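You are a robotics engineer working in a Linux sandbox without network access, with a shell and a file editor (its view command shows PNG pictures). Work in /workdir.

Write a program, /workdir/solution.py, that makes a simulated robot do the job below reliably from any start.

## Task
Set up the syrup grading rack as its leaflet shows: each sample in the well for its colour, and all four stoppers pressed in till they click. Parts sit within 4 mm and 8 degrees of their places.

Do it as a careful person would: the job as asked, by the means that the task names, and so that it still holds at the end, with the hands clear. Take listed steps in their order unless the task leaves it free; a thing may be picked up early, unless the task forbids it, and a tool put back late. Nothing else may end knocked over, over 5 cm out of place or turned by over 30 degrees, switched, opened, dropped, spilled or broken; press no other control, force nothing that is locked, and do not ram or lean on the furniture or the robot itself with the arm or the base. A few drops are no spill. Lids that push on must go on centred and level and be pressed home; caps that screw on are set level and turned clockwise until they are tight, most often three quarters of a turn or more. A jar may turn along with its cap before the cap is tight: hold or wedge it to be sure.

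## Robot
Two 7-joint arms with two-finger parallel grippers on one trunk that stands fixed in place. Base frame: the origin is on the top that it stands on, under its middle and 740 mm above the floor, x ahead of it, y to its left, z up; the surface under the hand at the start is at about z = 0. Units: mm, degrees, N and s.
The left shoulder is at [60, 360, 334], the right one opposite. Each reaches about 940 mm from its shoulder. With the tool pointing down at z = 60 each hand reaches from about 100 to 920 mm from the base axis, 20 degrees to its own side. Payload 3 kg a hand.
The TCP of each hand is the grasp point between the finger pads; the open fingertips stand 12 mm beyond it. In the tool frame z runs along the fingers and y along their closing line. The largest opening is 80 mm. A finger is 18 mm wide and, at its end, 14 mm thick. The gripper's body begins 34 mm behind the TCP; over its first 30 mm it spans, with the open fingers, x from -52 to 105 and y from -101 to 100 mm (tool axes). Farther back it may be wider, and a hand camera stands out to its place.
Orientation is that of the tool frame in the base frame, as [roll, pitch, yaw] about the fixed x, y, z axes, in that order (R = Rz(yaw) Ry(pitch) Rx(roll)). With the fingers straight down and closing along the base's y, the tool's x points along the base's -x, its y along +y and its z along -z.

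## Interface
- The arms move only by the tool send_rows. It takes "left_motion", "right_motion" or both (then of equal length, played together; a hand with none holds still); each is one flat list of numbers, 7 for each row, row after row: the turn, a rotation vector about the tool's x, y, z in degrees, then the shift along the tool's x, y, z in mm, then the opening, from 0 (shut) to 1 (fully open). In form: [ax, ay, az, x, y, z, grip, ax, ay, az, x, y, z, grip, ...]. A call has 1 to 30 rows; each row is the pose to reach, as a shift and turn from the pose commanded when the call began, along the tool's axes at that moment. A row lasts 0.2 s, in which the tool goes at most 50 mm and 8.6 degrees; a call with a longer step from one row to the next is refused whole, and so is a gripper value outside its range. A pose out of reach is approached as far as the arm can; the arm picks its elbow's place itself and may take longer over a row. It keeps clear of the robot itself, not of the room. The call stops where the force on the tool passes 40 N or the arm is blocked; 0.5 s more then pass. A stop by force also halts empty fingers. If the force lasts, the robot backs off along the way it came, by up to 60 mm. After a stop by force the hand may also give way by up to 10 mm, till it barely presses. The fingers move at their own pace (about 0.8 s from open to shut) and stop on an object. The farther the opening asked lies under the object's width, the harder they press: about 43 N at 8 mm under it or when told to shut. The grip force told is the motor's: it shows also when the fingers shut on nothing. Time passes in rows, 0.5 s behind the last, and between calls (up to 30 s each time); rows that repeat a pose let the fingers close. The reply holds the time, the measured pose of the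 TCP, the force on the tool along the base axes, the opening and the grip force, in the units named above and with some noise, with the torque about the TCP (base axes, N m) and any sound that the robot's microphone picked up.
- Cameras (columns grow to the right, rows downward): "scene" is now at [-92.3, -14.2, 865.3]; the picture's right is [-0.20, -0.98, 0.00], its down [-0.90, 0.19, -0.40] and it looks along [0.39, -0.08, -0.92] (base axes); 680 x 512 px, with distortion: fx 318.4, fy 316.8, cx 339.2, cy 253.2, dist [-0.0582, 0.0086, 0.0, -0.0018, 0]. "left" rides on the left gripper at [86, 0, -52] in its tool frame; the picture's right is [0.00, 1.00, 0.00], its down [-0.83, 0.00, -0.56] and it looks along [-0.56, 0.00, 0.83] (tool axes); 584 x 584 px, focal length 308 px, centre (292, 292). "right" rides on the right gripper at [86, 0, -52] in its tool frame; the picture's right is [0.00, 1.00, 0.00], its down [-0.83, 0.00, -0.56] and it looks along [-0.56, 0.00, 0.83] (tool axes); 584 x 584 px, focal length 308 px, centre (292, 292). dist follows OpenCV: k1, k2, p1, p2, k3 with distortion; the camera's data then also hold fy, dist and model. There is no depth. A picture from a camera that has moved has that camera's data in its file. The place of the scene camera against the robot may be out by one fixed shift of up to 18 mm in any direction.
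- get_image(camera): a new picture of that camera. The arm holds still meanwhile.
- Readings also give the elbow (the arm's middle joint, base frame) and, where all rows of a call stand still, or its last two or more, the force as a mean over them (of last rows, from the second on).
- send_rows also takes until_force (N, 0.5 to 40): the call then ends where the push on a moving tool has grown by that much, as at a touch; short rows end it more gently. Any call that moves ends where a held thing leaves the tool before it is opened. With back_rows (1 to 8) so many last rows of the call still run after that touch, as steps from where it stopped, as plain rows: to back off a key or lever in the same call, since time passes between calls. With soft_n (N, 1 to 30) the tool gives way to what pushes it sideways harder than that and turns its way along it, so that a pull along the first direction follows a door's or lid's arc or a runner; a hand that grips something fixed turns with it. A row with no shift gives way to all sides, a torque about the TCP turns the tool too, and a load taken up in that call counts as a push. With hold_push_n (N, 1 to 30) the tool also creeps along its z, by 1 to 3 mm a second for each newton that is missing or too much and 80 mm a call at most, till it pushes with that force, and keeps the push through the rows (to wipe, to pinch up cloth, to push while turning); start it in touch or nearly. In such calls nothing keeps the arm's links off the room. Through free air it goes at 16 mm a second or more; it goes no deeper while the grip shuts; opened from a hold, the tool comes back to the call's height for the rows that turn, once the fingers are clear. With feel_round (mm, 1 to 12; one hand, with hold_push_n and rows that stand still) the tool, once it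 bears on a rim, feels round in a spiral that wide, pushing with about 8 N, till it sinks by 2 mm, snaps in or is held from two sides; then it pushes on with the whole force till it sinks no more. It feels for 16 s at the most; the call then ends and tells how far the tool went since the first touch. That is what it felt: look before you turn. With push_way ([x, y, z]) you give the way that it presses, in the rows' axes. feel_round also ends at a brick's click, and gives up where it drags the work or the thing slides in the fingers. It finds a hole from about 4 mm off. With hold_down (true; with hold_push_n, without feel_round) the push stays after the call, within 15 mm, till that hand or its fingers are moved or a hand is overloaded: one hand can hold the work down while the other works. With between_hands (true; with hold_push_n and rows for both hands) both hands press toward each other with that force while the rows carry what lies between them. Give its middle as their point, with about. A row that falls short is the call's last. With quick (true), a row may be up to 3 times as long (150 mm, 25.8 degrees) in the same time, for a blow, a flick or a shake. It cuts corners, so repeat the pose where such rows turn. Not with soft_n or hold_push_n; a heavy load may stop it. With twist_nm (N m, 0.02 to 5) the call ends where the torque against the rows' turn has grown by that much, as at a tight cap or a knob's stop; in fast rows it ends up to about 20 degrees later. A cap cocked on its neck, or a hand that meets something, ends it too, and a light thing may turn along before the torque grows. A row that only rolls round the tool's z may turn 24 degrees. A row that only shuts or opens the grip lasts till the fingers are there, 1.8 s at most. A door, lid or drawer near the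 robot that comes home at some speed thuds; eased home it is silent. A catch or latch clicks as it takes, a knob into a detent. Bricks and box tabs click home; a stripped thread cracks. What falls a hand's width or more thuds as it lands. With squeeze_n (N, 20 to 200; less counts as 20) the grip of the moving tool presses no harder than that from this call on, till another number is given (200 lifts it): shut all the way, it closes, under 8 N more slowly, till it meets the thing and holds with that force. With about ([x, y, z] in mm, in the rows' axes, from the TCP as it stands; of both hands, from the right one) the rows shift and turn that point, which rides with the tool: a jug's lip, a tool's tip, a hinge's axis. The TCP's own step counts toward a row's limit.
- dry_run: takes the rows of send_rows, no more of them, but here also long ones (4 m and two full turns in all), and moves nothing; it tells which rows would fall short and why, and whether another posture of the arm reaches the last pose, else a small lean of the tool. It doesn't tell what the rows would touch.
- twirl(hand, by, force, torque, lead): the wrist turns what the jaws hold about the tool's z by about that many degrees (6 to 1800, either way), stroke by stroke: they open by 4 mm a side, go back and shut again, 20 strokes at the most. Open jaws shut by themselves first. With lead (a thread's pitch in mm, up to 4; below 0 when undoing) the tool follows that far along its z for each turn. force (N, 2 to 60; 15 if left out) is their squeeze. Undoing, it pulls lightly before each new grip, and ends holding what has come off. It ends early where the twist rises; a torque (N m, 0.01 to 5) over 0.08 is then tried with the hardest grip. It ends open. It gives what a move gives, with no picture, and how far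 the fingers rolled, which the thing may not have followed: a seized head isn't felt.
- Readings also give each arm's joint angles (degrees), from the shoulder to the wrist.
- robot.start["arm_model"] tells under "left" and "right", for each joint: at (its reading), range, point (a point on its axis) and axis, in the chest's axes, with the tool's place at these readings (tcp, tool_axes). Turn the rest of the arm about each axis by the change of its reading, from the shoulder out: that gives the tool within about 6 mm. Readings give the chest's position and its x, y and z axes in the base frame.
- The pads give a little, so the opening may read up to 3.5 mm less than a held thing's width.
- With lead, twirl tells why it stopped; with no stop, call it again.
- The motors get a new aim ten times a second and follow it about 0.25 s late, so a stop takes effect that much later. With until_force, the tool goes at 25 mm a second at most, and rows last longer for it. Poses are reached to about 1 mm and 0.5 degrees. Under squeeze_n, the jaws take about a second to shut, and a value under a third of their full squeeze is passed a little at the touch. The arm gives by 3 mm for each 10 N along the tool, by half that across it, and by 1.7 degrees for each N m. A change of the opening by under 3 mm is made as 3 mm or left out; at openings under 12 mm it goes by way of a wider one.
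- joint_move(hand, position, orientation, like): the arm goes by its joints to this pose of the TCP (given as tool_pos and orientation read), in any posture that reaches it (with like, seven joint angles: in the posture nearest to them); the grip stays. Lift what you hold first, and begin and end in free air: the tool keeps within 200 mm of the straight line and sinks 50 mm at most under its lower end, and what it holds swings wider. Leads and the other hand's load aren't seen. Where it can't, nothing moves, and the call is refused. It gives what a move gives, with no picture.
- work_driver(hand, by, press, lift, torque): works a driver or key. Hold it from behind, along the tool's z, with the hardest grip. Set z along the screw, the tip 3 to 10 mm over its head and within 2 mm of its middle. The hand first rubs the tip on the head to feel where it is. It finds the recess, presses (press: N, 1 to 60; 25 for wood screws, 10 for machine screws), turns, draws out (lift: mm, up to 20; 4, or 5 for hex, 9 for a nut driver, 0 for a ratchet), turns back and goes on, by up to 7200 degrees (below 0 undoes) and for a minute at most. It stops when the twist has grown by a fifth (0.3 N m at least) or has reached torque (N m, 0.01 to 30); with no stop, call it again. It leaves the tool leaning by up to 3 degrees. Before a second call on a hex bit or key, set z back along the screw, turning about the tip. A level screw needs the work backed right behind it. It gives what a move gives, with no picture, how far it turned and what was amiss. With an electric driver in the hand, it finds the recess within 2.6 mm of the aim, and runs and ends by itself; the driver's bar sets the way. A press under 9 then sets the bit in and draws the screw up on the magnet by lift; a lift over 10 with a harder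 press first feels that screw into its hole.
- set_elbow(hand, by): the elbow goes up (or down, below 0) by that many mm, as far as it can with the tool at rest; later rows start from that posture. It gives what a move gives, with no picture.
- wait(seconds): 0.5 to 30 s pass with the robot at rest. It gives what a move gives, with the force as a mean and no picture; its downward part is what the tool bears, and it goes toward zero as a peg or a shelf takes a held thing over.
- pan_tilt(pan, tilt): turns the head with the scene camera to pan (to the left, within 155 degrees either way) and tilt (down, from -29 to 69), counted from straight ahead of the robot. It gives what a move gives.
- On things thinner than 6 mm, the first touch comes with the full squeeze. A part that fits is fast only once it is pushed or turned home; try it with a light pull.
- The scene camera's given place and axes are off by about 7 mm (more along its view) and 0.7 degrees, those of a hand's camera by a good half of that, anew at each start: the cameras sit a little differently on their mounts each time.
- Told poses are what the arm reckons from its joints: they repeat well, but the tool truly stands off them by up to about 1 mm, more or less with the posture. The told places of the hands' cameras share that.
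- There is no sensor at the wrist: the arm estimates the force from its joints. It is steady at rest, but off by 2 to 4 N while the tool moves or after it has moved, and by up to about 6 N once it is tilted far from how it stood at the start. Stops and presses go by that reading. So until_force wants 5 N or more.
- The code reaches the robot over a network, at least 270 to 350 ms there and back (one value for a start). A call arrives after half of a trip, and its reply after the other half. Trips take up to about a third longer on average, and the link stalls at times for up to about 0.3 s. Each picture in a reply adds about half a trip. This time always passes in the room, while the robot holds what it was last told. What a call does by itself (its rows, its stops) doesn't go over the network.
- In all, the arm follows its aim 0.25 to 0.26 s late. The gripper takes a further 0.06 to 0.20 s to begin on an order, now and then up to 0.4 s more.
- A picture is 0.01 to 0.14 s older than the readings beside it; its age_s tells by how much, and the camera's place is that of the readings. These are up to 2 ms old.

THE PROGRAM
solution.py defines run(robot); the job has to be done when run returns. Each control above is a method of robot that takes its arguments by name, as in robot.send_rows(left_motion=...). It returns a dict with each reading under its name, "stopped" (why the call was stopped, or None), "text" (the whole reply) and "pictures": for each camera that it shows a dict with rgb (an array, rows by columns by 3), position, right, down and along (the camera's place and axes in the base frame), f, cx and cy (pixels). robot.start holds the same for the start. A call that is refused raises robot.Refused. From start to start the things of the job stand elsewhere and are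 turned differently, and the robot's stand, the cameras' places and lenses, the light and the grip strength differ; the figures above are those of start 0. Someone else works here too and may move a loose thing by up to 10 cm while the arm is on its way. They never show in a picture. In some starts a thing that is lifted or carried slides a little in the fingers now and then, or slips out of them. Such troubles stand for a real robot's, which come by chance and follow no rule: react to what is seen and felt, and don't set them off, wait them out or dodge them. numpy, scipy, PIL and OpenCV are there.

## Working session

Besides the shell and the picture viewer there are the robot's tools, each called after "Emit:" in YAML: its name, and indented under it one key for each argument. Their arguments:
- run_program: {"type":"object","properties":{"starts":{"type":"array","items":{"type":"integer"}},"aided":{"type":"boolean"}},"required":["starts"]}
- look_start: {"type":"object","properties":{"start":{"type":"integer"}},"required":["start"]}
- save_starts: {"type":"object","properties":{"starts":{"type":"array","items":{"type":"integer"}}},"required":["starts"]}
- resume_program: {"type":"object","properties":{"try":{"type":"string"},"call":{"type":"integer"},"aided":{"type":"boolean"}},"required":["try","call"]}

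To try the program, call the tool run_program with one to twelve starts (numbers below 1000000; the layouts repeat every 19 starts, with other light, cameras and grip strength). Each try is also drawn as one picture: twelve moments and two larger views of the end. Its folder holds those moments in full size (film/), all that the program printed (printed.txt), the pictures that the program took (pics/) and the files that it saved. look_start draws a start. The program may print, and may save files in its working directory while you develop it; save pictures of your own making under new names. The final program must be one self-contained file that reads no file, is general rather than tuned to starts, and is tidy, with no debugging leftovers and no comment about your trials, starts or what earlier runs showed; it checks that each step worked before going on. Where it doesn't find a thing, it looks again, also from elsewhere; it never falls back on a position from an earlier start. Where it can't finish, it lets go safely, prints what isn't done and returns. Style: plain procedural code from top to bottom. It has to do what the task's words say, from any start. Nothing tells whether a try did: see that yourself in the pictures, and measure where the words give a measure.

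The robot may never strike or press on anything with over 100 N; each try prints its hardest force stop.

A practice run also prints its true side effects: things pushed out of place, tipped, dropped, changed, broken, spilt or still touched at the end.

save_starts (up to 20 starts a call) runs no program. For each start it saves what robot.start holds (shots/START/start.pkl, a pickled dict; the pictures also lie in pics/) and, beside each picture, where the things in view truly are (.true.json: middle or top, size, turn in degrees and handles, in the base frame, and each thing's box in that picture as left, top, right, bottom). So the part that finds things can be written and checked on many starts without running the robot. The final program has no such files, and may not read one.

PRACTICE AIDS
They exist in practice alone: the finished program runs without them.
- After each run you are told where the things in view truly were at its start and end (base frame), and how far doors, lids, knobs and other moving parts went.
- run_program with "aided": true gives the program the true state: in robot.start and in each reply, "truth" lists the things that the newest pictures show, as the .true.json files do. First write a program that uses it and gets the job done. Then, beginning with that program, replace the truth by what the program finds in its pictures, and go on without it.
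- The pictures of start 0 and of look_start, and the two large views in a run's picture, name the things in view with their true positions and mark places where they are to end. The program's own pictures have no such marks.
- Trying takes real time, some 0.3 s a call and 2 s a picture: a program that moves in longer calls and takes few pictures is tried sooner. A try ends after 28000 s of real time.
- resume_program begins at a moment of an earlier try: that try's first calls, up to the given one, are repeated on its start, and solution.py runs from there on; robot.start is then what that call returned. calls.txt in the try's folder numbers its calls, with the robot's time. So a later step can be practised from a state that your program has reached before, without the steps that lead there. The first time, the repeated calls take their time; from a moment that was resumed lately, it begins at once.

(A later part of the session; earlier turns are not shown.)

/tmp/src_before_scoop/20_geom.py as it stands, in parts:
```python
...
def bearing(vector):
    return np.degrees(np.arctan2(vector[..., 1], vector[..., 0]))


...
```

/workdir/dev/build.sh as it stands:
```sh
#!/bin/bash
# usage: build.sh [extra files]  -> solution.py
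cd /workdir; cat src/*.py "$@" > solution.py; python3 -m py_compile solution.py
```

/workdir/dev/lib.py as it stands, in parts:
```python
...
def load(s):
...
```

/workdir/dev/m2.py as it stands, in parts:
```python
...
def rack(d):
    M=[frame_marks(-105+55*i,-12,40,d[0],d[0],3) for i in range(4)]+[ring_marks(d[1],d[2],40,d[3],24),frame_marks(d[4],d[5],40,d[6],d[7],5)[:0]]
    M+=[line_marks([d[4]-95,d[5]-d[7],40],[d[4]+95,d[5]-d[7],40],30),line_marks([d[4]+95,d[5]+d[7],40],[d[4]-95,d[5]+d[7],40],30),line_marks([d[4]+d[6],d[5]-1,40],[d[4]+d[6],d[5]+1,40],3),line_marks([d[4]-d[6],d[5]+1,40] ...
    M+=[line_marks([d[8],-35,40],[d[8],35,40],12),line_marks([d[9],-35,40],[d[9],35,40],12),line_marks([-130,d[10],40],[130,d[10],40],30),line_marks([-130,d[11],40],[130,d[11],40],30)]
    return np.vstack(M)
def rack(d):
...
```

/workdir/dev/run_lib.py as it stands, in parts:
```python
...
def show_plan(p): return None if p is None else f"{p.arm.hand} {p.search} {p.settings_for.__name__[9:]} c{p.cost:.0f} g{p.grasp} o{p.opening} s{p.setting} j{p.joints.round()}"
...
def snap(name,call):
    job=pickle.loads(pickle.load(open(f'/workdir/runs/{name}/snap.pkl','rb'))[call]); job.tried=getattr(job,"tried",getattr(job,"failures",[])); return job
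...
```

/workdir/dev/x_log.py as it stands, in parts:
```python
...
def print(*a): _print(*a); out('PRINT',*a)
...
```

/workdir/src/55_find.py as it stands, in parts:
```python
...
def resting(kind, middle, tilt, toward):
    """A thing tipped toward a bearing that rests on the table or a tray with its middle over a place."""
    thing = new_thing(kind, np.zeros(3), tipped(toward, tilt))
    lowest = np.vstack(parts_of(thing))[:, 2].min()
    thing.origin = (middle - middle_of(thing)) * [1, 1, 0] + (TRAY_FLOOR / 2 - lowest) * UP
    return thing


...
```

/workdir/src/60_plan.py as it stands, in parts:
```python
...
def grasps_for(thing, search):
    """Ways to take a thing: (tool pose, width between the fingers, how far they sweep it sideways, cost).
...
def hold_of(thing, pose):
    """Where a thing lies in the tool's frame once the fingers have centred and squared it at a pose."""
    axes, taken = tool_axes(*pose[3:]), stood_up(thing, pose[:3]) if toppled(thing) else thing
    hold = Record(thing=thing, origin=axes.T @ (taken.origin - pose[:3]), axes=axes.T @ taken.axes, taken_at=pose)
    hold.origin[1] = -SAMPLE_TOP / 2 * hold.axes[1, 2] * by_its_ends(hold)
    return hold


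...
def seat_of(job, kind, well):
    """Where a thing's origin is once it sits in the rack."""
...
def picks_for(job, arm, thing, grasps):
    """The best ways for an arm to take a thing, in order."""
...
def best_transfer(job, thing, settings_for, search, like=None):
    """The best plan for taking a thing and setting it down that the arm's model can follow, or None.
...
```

```bash
cd /workdir; cat dev/run_lib.py; cat runs/036_start171/printed.txt | cut -c1-260; echo; cat runs/036_start175/printed.txt | cut -c1-260; ls runs/036_start171; cat src/70_stock.py
```

```text
from lib import *
def load_run(name):
    st,L=pickle.load(open(f'/workdir/runs/{name}/log.pkl','rb'))
    arms=[new_arm(st,h) for h in HANDS]
    job=Record(now=st,arms=arms,tried=[],things=[],body=robot_points(arms),hues=HUES.copy(),clutter=np.zeros((0,3)),bare=[],doubted=[],clicked=False)
    for a,m in zip(job.arms,pickle.load(open(f'/workdir/runs/{name}/mounts.pkl','rb'))): a.mount=m
    for e in L:
        a=job.arms[HANDS.index(e['cam'])]; n=e['now']
        e['view']=view_of(e['pic'],a,np.array(n[a.hand+'_tool_pos']),turn('xyz',n[a.hand+'_orientation']),n[a.hand+'_grip_width'])
    return job,L
def raw(e,size=584):
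    im=np.asarray(e['pic']['rgb']).copy()
    return cv2.resize(im,(size,size),interpolation=cv2.INTER_AREA)
def stocked(name,idx=range(8)):
    """job after the first stock-taking, with the samples put into the rack"""
    job,L=load_run(name)
    views=[L[i]['view'] for i in idx]
    job.rack=thing_of([t for e in L[:8] for t in named(e['truth'],'grading rack')][0]); job.things=[job.rack]
    take_stock(job,views)
    for t in job.things:
        if t.kind=='sample': t.origin,t.axes=seat_of(job,'sample',t.well),job.rack.axes; t.home=t.in_rack=t.pressed=True
    return job,L
def show_plan(p): return None if p is None else f"{p.arm.hand} {p.search} {p.settings_for.__name__[9:]} c{p.cost:.0f} g{p.grasp} o{p.opening} s{p.setting} j{p.joints.round()}"
def cached(name):
    f=f'/tmp/job_{name}.pkl'
    if not os.path.exists(f):
        job,L=stocked(name); job.now=None; pickle.dump(job,open(f,'wb'))
    return pickle.load(open(f,'rb'))
def stopper_near(job,p): return min((t for t in job.things if t.kind=='stopper'),key=lambda t:length(t.origin[:2]-np.array(p)))
def snap(name,call):
    job=pickle.loads(pickle.load(open(f'/workdir/runs/{name}/snap.pkl','rb'))[call]); job.tried=getattr(job,"tried",getattr(job,"failures",[])); return job
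def plan_map(job,extra=(),size=520,centre=(330,0),half=420):
    im=np.full((size,size,3),255,np.uint8); k=size/(2*half)
    def px(P): return np.c_[size/2-(P[:,1]-centre[1])*k,size/2-(P[:,0]-centre[0])*k].round().astype(int)
    for P,col in [(job.body,(150,150,150)),(job.clutter,(0,160,0))]+[(cloud_of(t),{'sample':(255,120,0),'stopper':(150,0,0),'rack':(170,130,90)}.get(t.kind,(80,80,255))) for t in job.things]+[(P,(255,0,255)) for P in extra]:
        for p in px(P): cv2.circle(im,tuple(p.tolist()),1,col,-1)
    return im
the stopper of the very dark sample: neither hand gets at the stopper at [ 174. -360.   16.]
the stopper of the very dark sample: neither hand gets at the stopper at [ 174. -360.   16.]
the stopper of the very dark sample: neither hand gets at the stopper at [ 174. -360.   16.]
the stopper of the very dark sample: neither hand gets at the stopper at [ 174. -360.   16.]
the rack is set up

the stopper of the dark sample: the stopper isn't at [ 200. -275.   17.]
the stopper of the very dark sample: neither hand gets at the stopper at [ 172. -335.    6.]
the stopper of the very dark sample: neither hand gets at the stopper at [ 172. -334.    7.]
the stopper of the very dark sample: neither hand gets at the stopper at [ 172. -335.    7.]
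the stopper of the very dark sample: neither hand gets at the stopper at [ 172. -335.    6.]
the stopper of the very dark sample: neither hand gets at the stopper at [ 172. -335.    7.]
not done: the stopper of the very dark sample
calls.txt
film
film.png
pics
printed.txt
solution.py

# ---------------------------------------------------------------- taking stock

# The left hand's poses for pictures of the table. The right hand mirrors them.
STATIONS = np.array([tool_pose((x, y, 322), 0, lean)
                     for x, y, lean in ((343, 380, 20), (430, 250, 20), (330, 250, 32), (343, 120, 20))])
SHIFTS = [(25, -60, -40, -25, -4, 0), (-10, 60, -20, 30, 6, 0), (50, -20, -50, 0, -14, 0)]  # for more looks
COUNTS = {"plate": 1, "sample": 4, "hydrometer": 1, "stopper": 4}
HUES = np.array([(0.14, 0.41), (0.33, 0.17), (0.11, 0.01), (0.0, 0.0)])  # yellow, orange, red-brown, black


def pictures_from(job, arm, poses):
    views = []
    for pose in poses:
        try:
            bring_hand(job, arm, pose)
            views.append(look(job, arm))
        except Setback as setback:
            print("a view is left out:", setback)
    return views


def survey(job, shift=0):
    """Pictures of the whole table from both hands."""
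    return [view for arm in sorted(job.arms, key=lambda arm: arm.parked)
            for view in pictures_from(job, arm, (STATIONS + shift) * [1.0, arm.side, 1, arm.side, 1, 1])]


def rack_at(pose):
    return new_thing("rack", pose[:3], turn("z", pose[3]))


def with_rack(job, rack, thing):
    """The origin and the axes that a thing in the rack has with the rack at another pose."""
    change = rack.axes @ job.rack.axes.T
    return change @ (thing.origin - job.rack.origin) + rack.origin, change @ thing.axes


def fit_rack(job, guess, views, reaches=(5, 3, 2, 1.2)):
    others = [new_thing(thing.kind, *with_rack(job, guess, thing)) if thing.in_rack else thing
              for thing in job.things if thing is not job.rack]
    return fit(guess, sights_of(guess, views, others), [4, 4, 0.01, 0.01, 0.01, 2], reaches)


def move_rack(job, rack):
    for thing in job.things:
        if thing.in_rack:
            thing.origin, thing.axes = with_rack(job, rack, thing)
    job.rack.origin, job.rack.axes = rack.origin * [1, 1, 0], turn("z", bearing(rack.axes[:, 0]))


def spot_rack_in(views, yaws):
    """Each picture's best match of the rack anywhere on the table, the surest first."""
    spotted = [spot_rack(view, np.r_[330.0, view.eye[1]], np.array([190, 300]), yaws) for view in views]
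    return sorted(spotted, key=lambda entry: -entry[0])


def find_rack_again(job, views):
    """Updates the rack's pose if it has clearly moved, with a wider search if it isn't near where it was."""
    unmoved, fits = fit_rack(job, job.rack, views, ()), [fit_rack(job, job.rack, views)]
    if max(unmoved.score, fits[0].score) < 0.42:
        yaws = bearing(job.rack.axes[:, 0]) + np.arange(-45.0, 46.0, 3.0)
        for (_, pose), along in product(spot_rack_in(views, yaws)[:4], range(-36, 37, 9)):
            fits.append(fit_rack(job, rack_at(pose + np.r_[along * way(pose[3]), 0]), views))
    if best_of(fits).score > unmoved.score + 0.12:
        move_rack(job, best_of(fits))


def get_bearings(job, shift):
    """Finds the rack and calibrates both hand cameras on it. Returns the pictures of the table."""
    views = survey(job, shift)
    score, pose = (spot_rack_in(views, np.arange(0.0, 360.0, 4.0)) or [(0.0, None)])[0]
    if score < 0.7:
        raise Setback("the rack isn't in sight")
    job.rack = rack_at(pose)
    job.things = [job.rack] + find("leaflet", views, [job.rack])[:1]
    for arm in sorted(job.arms, key=lambda arm: arm.parked):
        out = pose[:3] - arm.shoulder
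        spot = arm.shoulder + unit(out) * max(length(out), 380.0) + 190 * UP
        close = pictures_from(job, arm, [tool_pose(spot, bearing(out) + angle) for angle in (-80, 0, 80)])
        pose = calibrate(arm, close + [view for view in views if view.arm is arm], pose)
    move_rack(job, rack_at(pose))
    return views


def fit_in_rack(job, thing, views):
    """A thing at its seat: all the way down, unless the pictures clearly show it caught higher up."""
    seat = new_thing(thing.kind, seat_of(job, thing.kind, thing.well), job.rack.axes)
    sights = sights_of(seat, views, [other for other in job.things if other is not thing and other is not job.rack])
    # Each state: shift along the rack, height, tilt along the rack, and lean across it.
    states = [(0, 0, 0, 0), (0, 12, 0, 0), (0, 24, 0, 0)]
    spreads = {"sample": ([1, 1, 0.01, 0.01, 0.01, 2], [1, 1, 5, 0.01, 0.01, 2]),
               "plate": ([1, 0.5, 0.01, 1.5, 0.3, 0.3], [5, 0.5, 1, 2, 0.7, 0.3])
               }.get(thing.kind, ([1, 1, 0.01, 2, 2, 0.01], [2, 2, 5, 5, 5, 0.01]))
    if thing.kind == "stopper":
        states = [(0, 0, 0, 0), (0, 9, 0, 0), (0, 0.5, 180, 0),
                  (0, 5, 30, 0), (0, 5, 0, 30), (0, 5, -30, 0), (0, 5, 0, -30)]
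    if thing.kind == "plate":
        states = [(shift, 12 * abs(np.sign(shift)), -7 * np.sign(shift), lean)
                  for shift in (0, 6, -6, 15, -15, 26, -26) for lean in (-3, 0, 3)]
    fits = []
    for shift, height, tilt, lean in states:
        guess = new_thing(seat.kind, seat.origin + seat.axes @ [shift, 0, height], seat.axes @ turn("xy", (lean, tilt)))
        found = fit(guess, sights, spreads[bool(height)], (4, 2.5, 1.2), floor=RACK_TOP + 1)
        fits.append((found.score - 0.08 * bool(height), found))
    return max(fits, key=lambda entry: entry[0])[1]


def check_seat(job, thing, views):
    """Notes if a thing that was put into the rack is home. Tells if it is there at all."""
    found = fit_in_rack(job, thing, views)
    off = found.origin - seat_of(job, thing.kind, thing.well)
    thing.home = found.score > 0.3 and abs(off[2]) < 3.5 and length(off) < 5 and tilt_of(found) < 7 and thing.pressed
    thing.origin, thing.axes = found.origin - off[2] * thing.home * UP, found.axes
    return found.score > 0.3


def assign_wells(job, bottles, views):
    """Gives each loose sample the well for its colour."""
    hues = np.array([hue_of(bottle, sights_of(bottle, views, job.things)) for bottle in bottles]).reshape(-1, 2)
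    taken = [thing.well for thing in job.things if thing.kind == "sample" and thing.in_rack]
    wells = min(permutations(set(range(4)) - set(taken), len(bottles)),
                key=lambda wells: ((hues - job.hues[list(wells)]) ** 2).sum())
    for bottle, well, hue in zip(bottles, wells, hues):
        bottle.well = well
        if len(bottles) == 4:
            job.hues[well] = hue


def clutter_in(views):
    """Points on what is green in all pictures, and so no part of the job."""
    grid, cues, points = plan_grid(AREA[0], AREA[1] + [0, 100], 10.0), [greenness(view) for view in views], []
    for height in range(15, 125, 20):
        values = np.array([laid_out(view, cue, [], grid + height * UP) for view, cue in zip(views, cues)])
        points.append(grid[(np.nansum(values, 0) > 1.9) & (np.nansum(1 - values, 0) < 0.5)] + height * UP)
    return np.vstack(points)


def open_bearings(job, spot, points):
    """The bearings from a place toward which a hand can lean far over."""
    def open_for(pose):
        return gap_at(hand_boxes(48.0), pose, points) > 7 \
            and min(posture_cost(arm, natural_joints(arm, pose)) for arm in job.arms) < 8

    return np.array([toward for toward in range(0, 360, 20)
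                     if any(open_for(tool_pose(spot + 20 * (UP + way(toward)), toward + half_turn, lean))
                            for half_turn, lean in ((0, 48), (180, -29)))], float)


def bare_places(job, views):
    """A few places in easy reach with nothing but plain wood round them, each with its open bearings."""
    grid, disc = plan_grid((180, -480), (440, 480), 3.0), length(plan_grid((-39, -39), (39, 39), 3.0)) < 39
    flats = [laid_out(view, np.log(view.rgb[..., 1] + 10), [], grid) for view in views]
    edges = [mean_over(np.minimum(np.hypot(*np.gradient(flat)), 0.1) ** 2, disc) for flat in flats]
    rough = (np.nansum(edges, 0) + 0.001) / (np.isfinite(edges).sum(0) + 0.1)
    points = np.vstack([cloud_of(thing) for thing in job.things] + [job.body, job.clutter])
    spots = [spot for _, spot in peaks_of(-rough, grid, 10, 50)]
    spots.sort(key=lambda spot: -min(120.0, length(points[:, :2] - spot[:2]).min()))
    return [(spot, open_bearings(job, spot, points)) for spot in spots[:5]]


def surest(job, found):
    """The finds that are good enough to go by, the best first. Places where a close look showed nothing count less."""
    for thing in found:
        thing.score -= 0.1 * sum(length(thing.origin - place) < 8 for place in job.doubted)
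    return sorted((thing for thing in found if thing.score > 0.33), key=lambda thing: -thing.score)


def strays(job, kind, views):
    """Things of a kind that have fallen into seats which are thought to be empty."""
    filled, found = [(thing.kind, thing.well) for thing in job.things if thing.in_rack], []
    for well in range(COUNTS[kind]):
        if (kind, well) not in filled and (kind != "stopper" or ("sample", well) in filled):
            found.append(fit_in_rack(job, Record(kind=kind, well=well), views))
            found[-1].well = well
    return [thing for thing in found if thing.score > 0.42]


def find_loose(job, kind, views):
    """The things of a kind that aren't known to be in the rack. Odd places are searched if some are missing."""
    missing = COUNTS[kind] - sum(thing.kind == kind for thing in job.things)
    if not missing:
        return []
    if kind == "plate":
        return surest(job, find_plate(views, job.things) + strays(job, kind, views))[:1]
    found = surest(job, find(kind, views, job.things))[:missing]
    sure = [thing for thing in found if thing.score > 0.47]
    if len(sure) < missing:
        fallen = find_fallen(kind, views, job.things + sure) if kind != "stopper" else []
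        found = distinct(found + surest(job, fallen + strays(job, kind, views)))[:missing]
    return found


def tray_under(loose):
    """The tray that holds the plate and the hydrometer, if both still stand in it."""
    for plate, hydrometer in product(loose["plate"], loose["hydrometer"]):
        offset = (plate.origin - hydrometer.origin) * [1, 1, 0]
        if abs(length(offset) - 65) < 6 and max(tilt_of(hydrometer), tilt_of(plate)) < 15:
            toward = bearing(plate.axes[:, 1] * (plate.axes[:, 1] @ offset))
            return [new_thing("tray", hydrometer.origin * [1, 1, 0], turn("z", toward - 90))]
    return []


def take_stock(job, views):
    """Works out from pictures of the table where everything is. Tells if all was found."""
    find_rack_again(job, views)
    trays = [thing for thing in job.things if thing.kind == "tray"]
    job.things = [job.rack] + [thing for thing in job.things if thing.in_rack]
    job.things = [thing for thing in job.things
                  if thing is job.rack or check_seat(job, thing, views) and (thing.home or thing.kind != "plate")]
    job.things += [leaflet for leaflet in find("leaflet", views, job.things)[:1] if leaflet.score > 0.25]
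    job.clutter, loose = clutter_in(views), {}
    for kind in COUNTS:
        loose[kind] = find_loose(job, kind, views)
        job.things += loose[kind]
    assign_wells(job, loose["sample"], views)
    for thing in sum(loose.values(), []):
        at_seat = length(thing.origin - seat_of(job, thing.kind, thing.well)) < (8 if thing.kind == "plate" else 30)
        if at_seat and (thing.kind == "stopper" or tilt_of(thing) < 15):
            thing.in_rack, thing.pressed = True, thing.kind != "stopper"
            check_seat(job, thing, views)
    job.things += trays or tray_under(loose)
    job.bare = bare_places(job, views)
    return all(sum(thing.kind == kind for thing in job.things) == count for kind, count in COUNTS.items())


def look_round(job, views=None):
    """Takes stock, with more pictures from elsewhere if something is missing."""
    views = views or survey(job)
    if len(views) < 4 or not take_stock(job, views):
        views = survey(job, next(job.elsewhere)) + views
        if views:
            take_stock(job, views)
```

```bash
cd /workdir; cut -c1-200 runs/030_start133/printed.txt | head -40; cat dev/x_log.py; cat dev/resume.py; grep -n "" runs/036_start171/calls.txt | tail -3; ls runs | grep -E "start(0|19|38|57|76|95|114|133|152|171)$"
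```

```text
the stopper of the golden sample: the stopper isn't at [ 297. -416.   22.]
the rack is set up


import pickle, time, traceback
np.set_printoptions(precision=1, suppress=True, linewidth=170)
LOG=[]; OUT=[]; STACK=[]; JOB=[]; TRUTH=[]
_print=print
def out(*a): OUT.append(f"{JOB[0].now['time'] if JOB else 0:6.1f} "+'  '*len(STACK)+' '.join(str(x) for x in a))
def print(*a): _print(*a); out('PRINT',*a)
def remember(tr):
    for t in tr:
        for k in [k for k,o in enumerate(TRUTH) if o['name']==t['name'] and (t['name']!='stopper' or length(np.subtract(o['centre'],t['centre']))<10)][::-1]: TRUTH.pop(k)
        TRUTH.append(t)
def vs(th):
    c=[t for t in TRUTH if {'sample':'syrup sample','tray':'stopper tray'}.get(th.kind,th.kind) in t['name'] and ('tray' in t['name'])==(th.kind=='tray')]
    m=th.origin+th.axes@{'sample':[0,0,36.5],'stopper':[0,0,-5],'hydrometer':[0,0,65.5],'plate':[0,0,45],'rack':[0,0,20],'leaflet':[0,96,133],'tray':[0,-3,15]}[th.kind]
    s=f"{th.kind[:4]}{th.well} {th.origin} t{tilt_of(th):.0f} s{getattr(th,'score',0):.2f}{' H' if th.home else ' R' if th.in_rack else ''}"
    if not c: return s
    t=min(c,key=lambda t:length(t['centre']-m))
    return s+f" err{m-t['centre']} t{t['tilt']} {t['name'][:6]}"
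def look(job,arm):
    r=job.robot.get_image(camera=arm.hand); tr=r.get('truth',[]); remember(tr)
    LOG.append(dict(tag='survey' if 'survey' in STACK else 'calib' if 'get_bearings' in STACK else tuple(STACK[-1:]),cam=arm.hand,pic=r['pictures'][arm.hand],truth=tr,now={k:v for k,v in job.now.items() if k not in('pictures','truth','text')}))
    out('look',len(LOG)-1)
    return view_of(r['pictures'][arm.hand], arm, *tool_now(job, arm), width_now(job, arm))
def state(job,arm):
    n=job.now; extra=[l for l in n['text'].split('\n') if not l.startswith(('left_','right_','time','chest','head')) and 'allow a turn' not in l]
    return f"{pose_now(job,arm)} F{n[arm.hand+'_ft_force']} M{n[arm.hand+'_moment']} w{n[arm.hand+'_grip_width']} "+' '.join(extra).replace('the force on the tool changed by as much as was asked; the commanded pose now lies on the row\'s line, as far along as the tool got','F')[:220]
def show_plan(p): return None if p is None else f"{p.arm.hand} {p.search} {p.settings_for.__name__[9:]} c{p.cost:.0f} g{p.grasp} o{p.opening} s{p.setting}"
def traced(name,after=None):
    f=globals()[name]
    def g(*a,**k):
        if a and hasattr(a[0],'robot') and not JOB: JOB.append(a[0])
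        STACK.append(name)
        try: r=f(*a,**k)
        except Setback as e:
            if not hasattr(e,'told'): e.told=1; out('SETBACK in',name,e)
            raise
        finally: STACK.pop()
        if after: out(name,after(r,*a))
        return r
    globals()[name]=g
for n in ('survey','get_bearings','close_looks','put_in_rack','put_down','press_stopper','let_go','check_neighbours'): traced(n)
traced('take_stock',lambda r,job,v:str(r)+''.join('\n          '+vs(t) for t in job.things if not t.home)+f'\n          bare {[s for s,_ in job.bare]} clutter {len(job.clutter)}')
traced('plan_for',lambda r,job,t:vs(t)+' '+show_plan(r))
traced('prepare',lambda r,*a:show_plan(r))
traced('relocate',lambda r,job,t,v:vs(t))
traced('take',lambda r,job,p:state(job,p.arm))
traced('look_at_load',lambda r,job,arm:vs(arm.load.thing))
traced('fit_rack',lambda r,*a:vs(r))
traced('setting_near',lambda r,*a:r)
traced('lower',lambda r,job,arm,*a:state(job,arm))
traced('feel_round',lambda r,job,arm,*a:state(job,arm))
traced('check_seat',lambda r,job,t,v:f'{r} '+vs(t))
traced('calibrate',lambda r,arm,*a:f'{r} {arm.mount}')
LIMIT=[1100]
class Wrap:
    def __init__(s,r): s.r=r; s.start=r.start; s.Refused=r.Refused; s.n=0
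    def __getattr__(s,k):
        f=getattr(s.r,k)
        def g(**a):
            s.n+=1
            if s.n>LIMIT[0]: raise RuntimeError('call limit')
            try: r=f(**a)
            except s.Refused as e: out('REFUSED',k,str(e)[:150]); raise
            t=r['text']
            if k=='dry_run' and 'fall short' in t: out('DRY',t[:420].replace('\n',' ').replace('hand would fall short','').split('degrees')[0])
            if k=='send_rows' and 'until_force' not in a and 'hold_push_n' not in a and (r['stopped'] or 'heard' in t or 'short' in t): out('SEND',' '.join(l for l in t.split('\n') if not l.startswith(('left_','right_','time','chest','head')) and 'allow a turn' not in l)[:200])
            if k=='send_rows' and STACK[-1:]==['take'] and 'until_force' in a and (r['stopped'] or 'short' in t): out('TAKESTOP',r['stopped'],t[-200:])
            return r
        return g
SNAP={}
_do_step=do_step
def do_step(job,*a,**k):
    r=job.robot; job.robot=None; now=job.now; job.now={k:v for k,v in now.items() if k not in('pictures','truth')}
    SNAP[r.n]=pickle.dumps(job); job.robot=r; job.now=now; out('STEP',a[:2],'call',r.n)
    return _do_step(job,*a,**k)
_run=run
def run(robot):
    remember(robot.start.get('truth',[]))
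    try: _run(Wrap(robot))
    except Exception: print(traceback.format_exc()[-700:])
    finally:
        pickle.dump(SNAP,open('snap.pkl','wb')); pickle.dump((robot.start,LOG),open('log.pkl','wb')); pickle.dump([a.mount for a in JOB[0].arms],open('mounts.pkl','wb')); open('out.txt','w').write('\n'.join(OUT)+'\n')
import sys,pickle,base64,zlib,subprocess
name,call=sys.argv[1],int(sys.argv[2])
blob=base64.b64encode(zlib.compress(pickle.load(open(f'/workdir/runs/{name}/snap.pkl','rb'))[call])).decode()
open('/tmp/x_resume.py','w').write(f'''
import base64,zlib
def resumed(robot):
    job=pickle.loads(zlib.decompress(base64.b64decode("{blob}"))); job.robot=robot; job.now=robot.start; JOB.append(job)
    return job
def _run(robot):
    job=resumed(robot); work(job); let_go(job); print('open',open_steps(job))
''')
subprocess.run(['/workdir/dev/build.sh','dev/x_log.py','/tmp/x_resume.py']+sys.argv[3:])
443:443 1260.6 s get_image
444:444 1263.1 s send_rows
445:445 1263.6 s get_image
010_start0
011_start0
014_start19
017_start38
018_start38
019_start38
020_start38
021_start38
022_start38
028_start114
030_start133
036_start171
```

View /workdir/runs/036_start171/film.png

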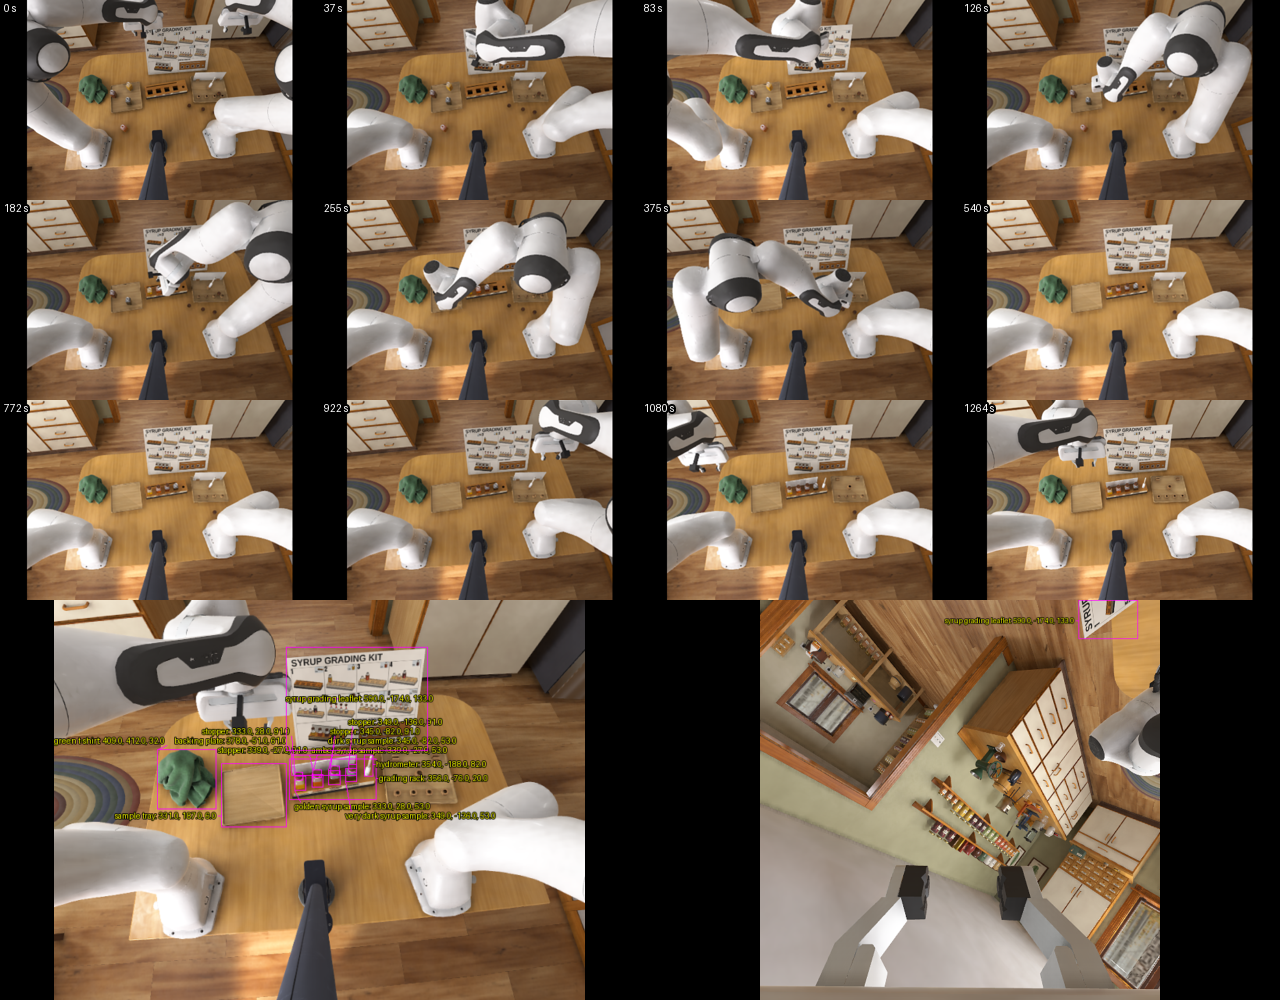

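```bash
cd /workdir; cat > dev/t_near.py <<'EOF'
from run_lib import *
import warnings; warnings.simplefilter('ignore')
def scene(name,pos,tilt,toward=0,shift=None):
    S=pickle.load(open(f'/workdir/runs/{name}/snap.pkl','rb'))
    j=pickle.loads(S[sorted(S)[0]]); j.tried=[]
    j.things=[t for t in j.things if t.kind!='stopper']
    for t in j.things:
        if t.kind=='sample': t.origin,t.axes=seat_of(j,'sample',t.well),j.rack.axes; t.home=t.in_rack=t.pressed=True
    if shift is not None:
        h=[t for t in j.things if t.kind=='hydrometer'][0]; d=np.r_[np.array(shift)-h.origin[:2],0]
        for t in j.things:
            if t.kind in('hydrometer','plate','tray'): t.origin=t.origin+d
    st=resting('stopper',np.r_[pos,0.],tilt,toward); st.origin[2]-=3; st.well=3; j.things.append(st)
    return j,st
if __name__=='__main__':
  for name,pos,tilt,shift in (('030_start133',(174,-360),0,(349,-365)),):
    j,st=scene(name,pos,tilt,0,shift); print(name,st.origin,tilt,[(t.kind,t.origin.round(),round(bearing(t.axes[:,0]))) for t in j.things if t.kind in('hydrometer','tray','plate')])
    for drop in ((),('hydrometer',),('hydrometer','plate')):
      jj=Record(**{**vars(j),'things':[t for t in j.things if t.kind not in drop]}); print(drop)
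      for sf,se in ((settings_in_rack,'fine'),(settings_on_table,'coarse'),(settings_on_table,'fine'),(settings_on_table,'sweep')):
        t0=time.time(); G=[g for g in grasps_for(st,se) if sf(jj,hold_of(st,g[0]))]
        n=[len(picks_for(jj,a,st,G)) for a in j.arms]; p=best_transfer(jj,st,sf,se) if sum(n) else None
        print('   ',sf.__name__,se,len(G),n,show_plan(p),f'{time.time()-t0:.0f}s',flush=True)
EOF
cd dev; OMP_NUM_THREADS=1 timeout 500 python3 t_near.py
```

```text
030_start133 [ 174.  -360.    16.5] 0 [('plate', array([ 414., -369.,    6.]), 87), ('hydrometer', array([ 349., -365.,    4.]), 0), ('tray', array([ 349., -365.,    0.]), -93)]
()
    settings_in_rack fine 4608 [2, 5] left fine in_rack c103 g[ 180.8 -357.5   28.7   20.    54.     0. ] o41.0 s[ 355.3 -132.3  107.7   35.5   54.     0. ] j[54. 65. 23. 75. 41. 56. 58.] 16s
    settings_on_table coarse 432 [0, 0] None 1s
    settings_on_table fine 4608 [2, 5] left fine on_table c122 g[ 180.8 -357.5   28.7   20.    54.     0. ] o41.0 s[192.2 108.   36.5  -0.   50.    0. ] j[54. 65. 23. 75. 41. 56. 58.] 21s
    settings_on_table sweep 4080 [1, 2] right sweep on_table c183 g[ 191.5 -343.5   26.   -30.    50.     0. ] o80.0 s[189.4 114.   33.   60.   50.    0. ] j[ -8.  16.  -1. 168.  23.  47.  -2.] 21s
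('hydrometer',)
    settings_in_rack fine 4608 [13, 25] right fine in_rack c89 g[ 181.3 -360.6   28.7   -5.    54.     0. ] o41.0 s[ 356.  -139.5  107.7  -24.5   54.     0. ] j[ -2.  18.  -0. 165.   3.  51.  -0.] 18s
    settings_on_table coarse 432 [1, 1] left coarse on_table c124 g[ 179.4 -360.    28.9    0.    51.     0. ] o41.0 s[191.2 108.   36.1   0.   50.    0. ] j[61. 76. 17. 49. 31. 80. 57.] 2s
    settings_on_table fine 4608 [13, 25] right fine on_table c105 g[ 181.3 -360.6   28.7   -5.    54.     0. ] o41.0 s[189.1 113.3  36.6  60.   50.    0. ] j[ -2.  18.  -0. 165.   3.  51.  -0.] 23s
    settings_on_table sweep 4080 [5, 8] left sweep on_table c120 g[ 186.6 -380.4   26.    15.    50.     0. ] o80.0 s[192.9 108.   33.    0.   50.    0. ] j[58. 71. 20. 61. 34. 63. 62.] 21s
('hydrometer', 'plate')
    settings_in_rack fine 4608 [13, 25] right fine in_rack c89 g[ 181.3 -360.6   28.7   -5.    54.     0. ] o41.0 s[ 356.  -139.5  107.7  -24.5   54.     0. ] j[ -2.  18.  -0. 165.   3.  51.  -0.] 17s
    settings_on_table coarse 432 [1, 1] left coarse on_table c124 g[ 179.4 -360.    28.9    0.    51.     0. ] o41.0 s[191.2 108.   36.1   0.   50.    0. ] j[61. 76. 17. 49. 31. 80. 57.] 2s
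    settings_on_table fine 4608 [13, 25] right fine on_table c105 g[ 181.3 -360.6   28.7   -5.    54.     0. ] o41.0 s[189.1 113.3  36.6  60.   50.    0. ] j[ -2.  18.  -0. 165.   3.  51.  -0.] 23s
    settings_on_table sweep 4080 [5, 8] left sweep on_table c120 g[ 186.6 -380.4   26.    15.    50.     0. ] o80.0 s[192.9 108.   33.    0.   50.    0. ] j[58. 71. 20. 61. 34. 63. 62.] 21s
```

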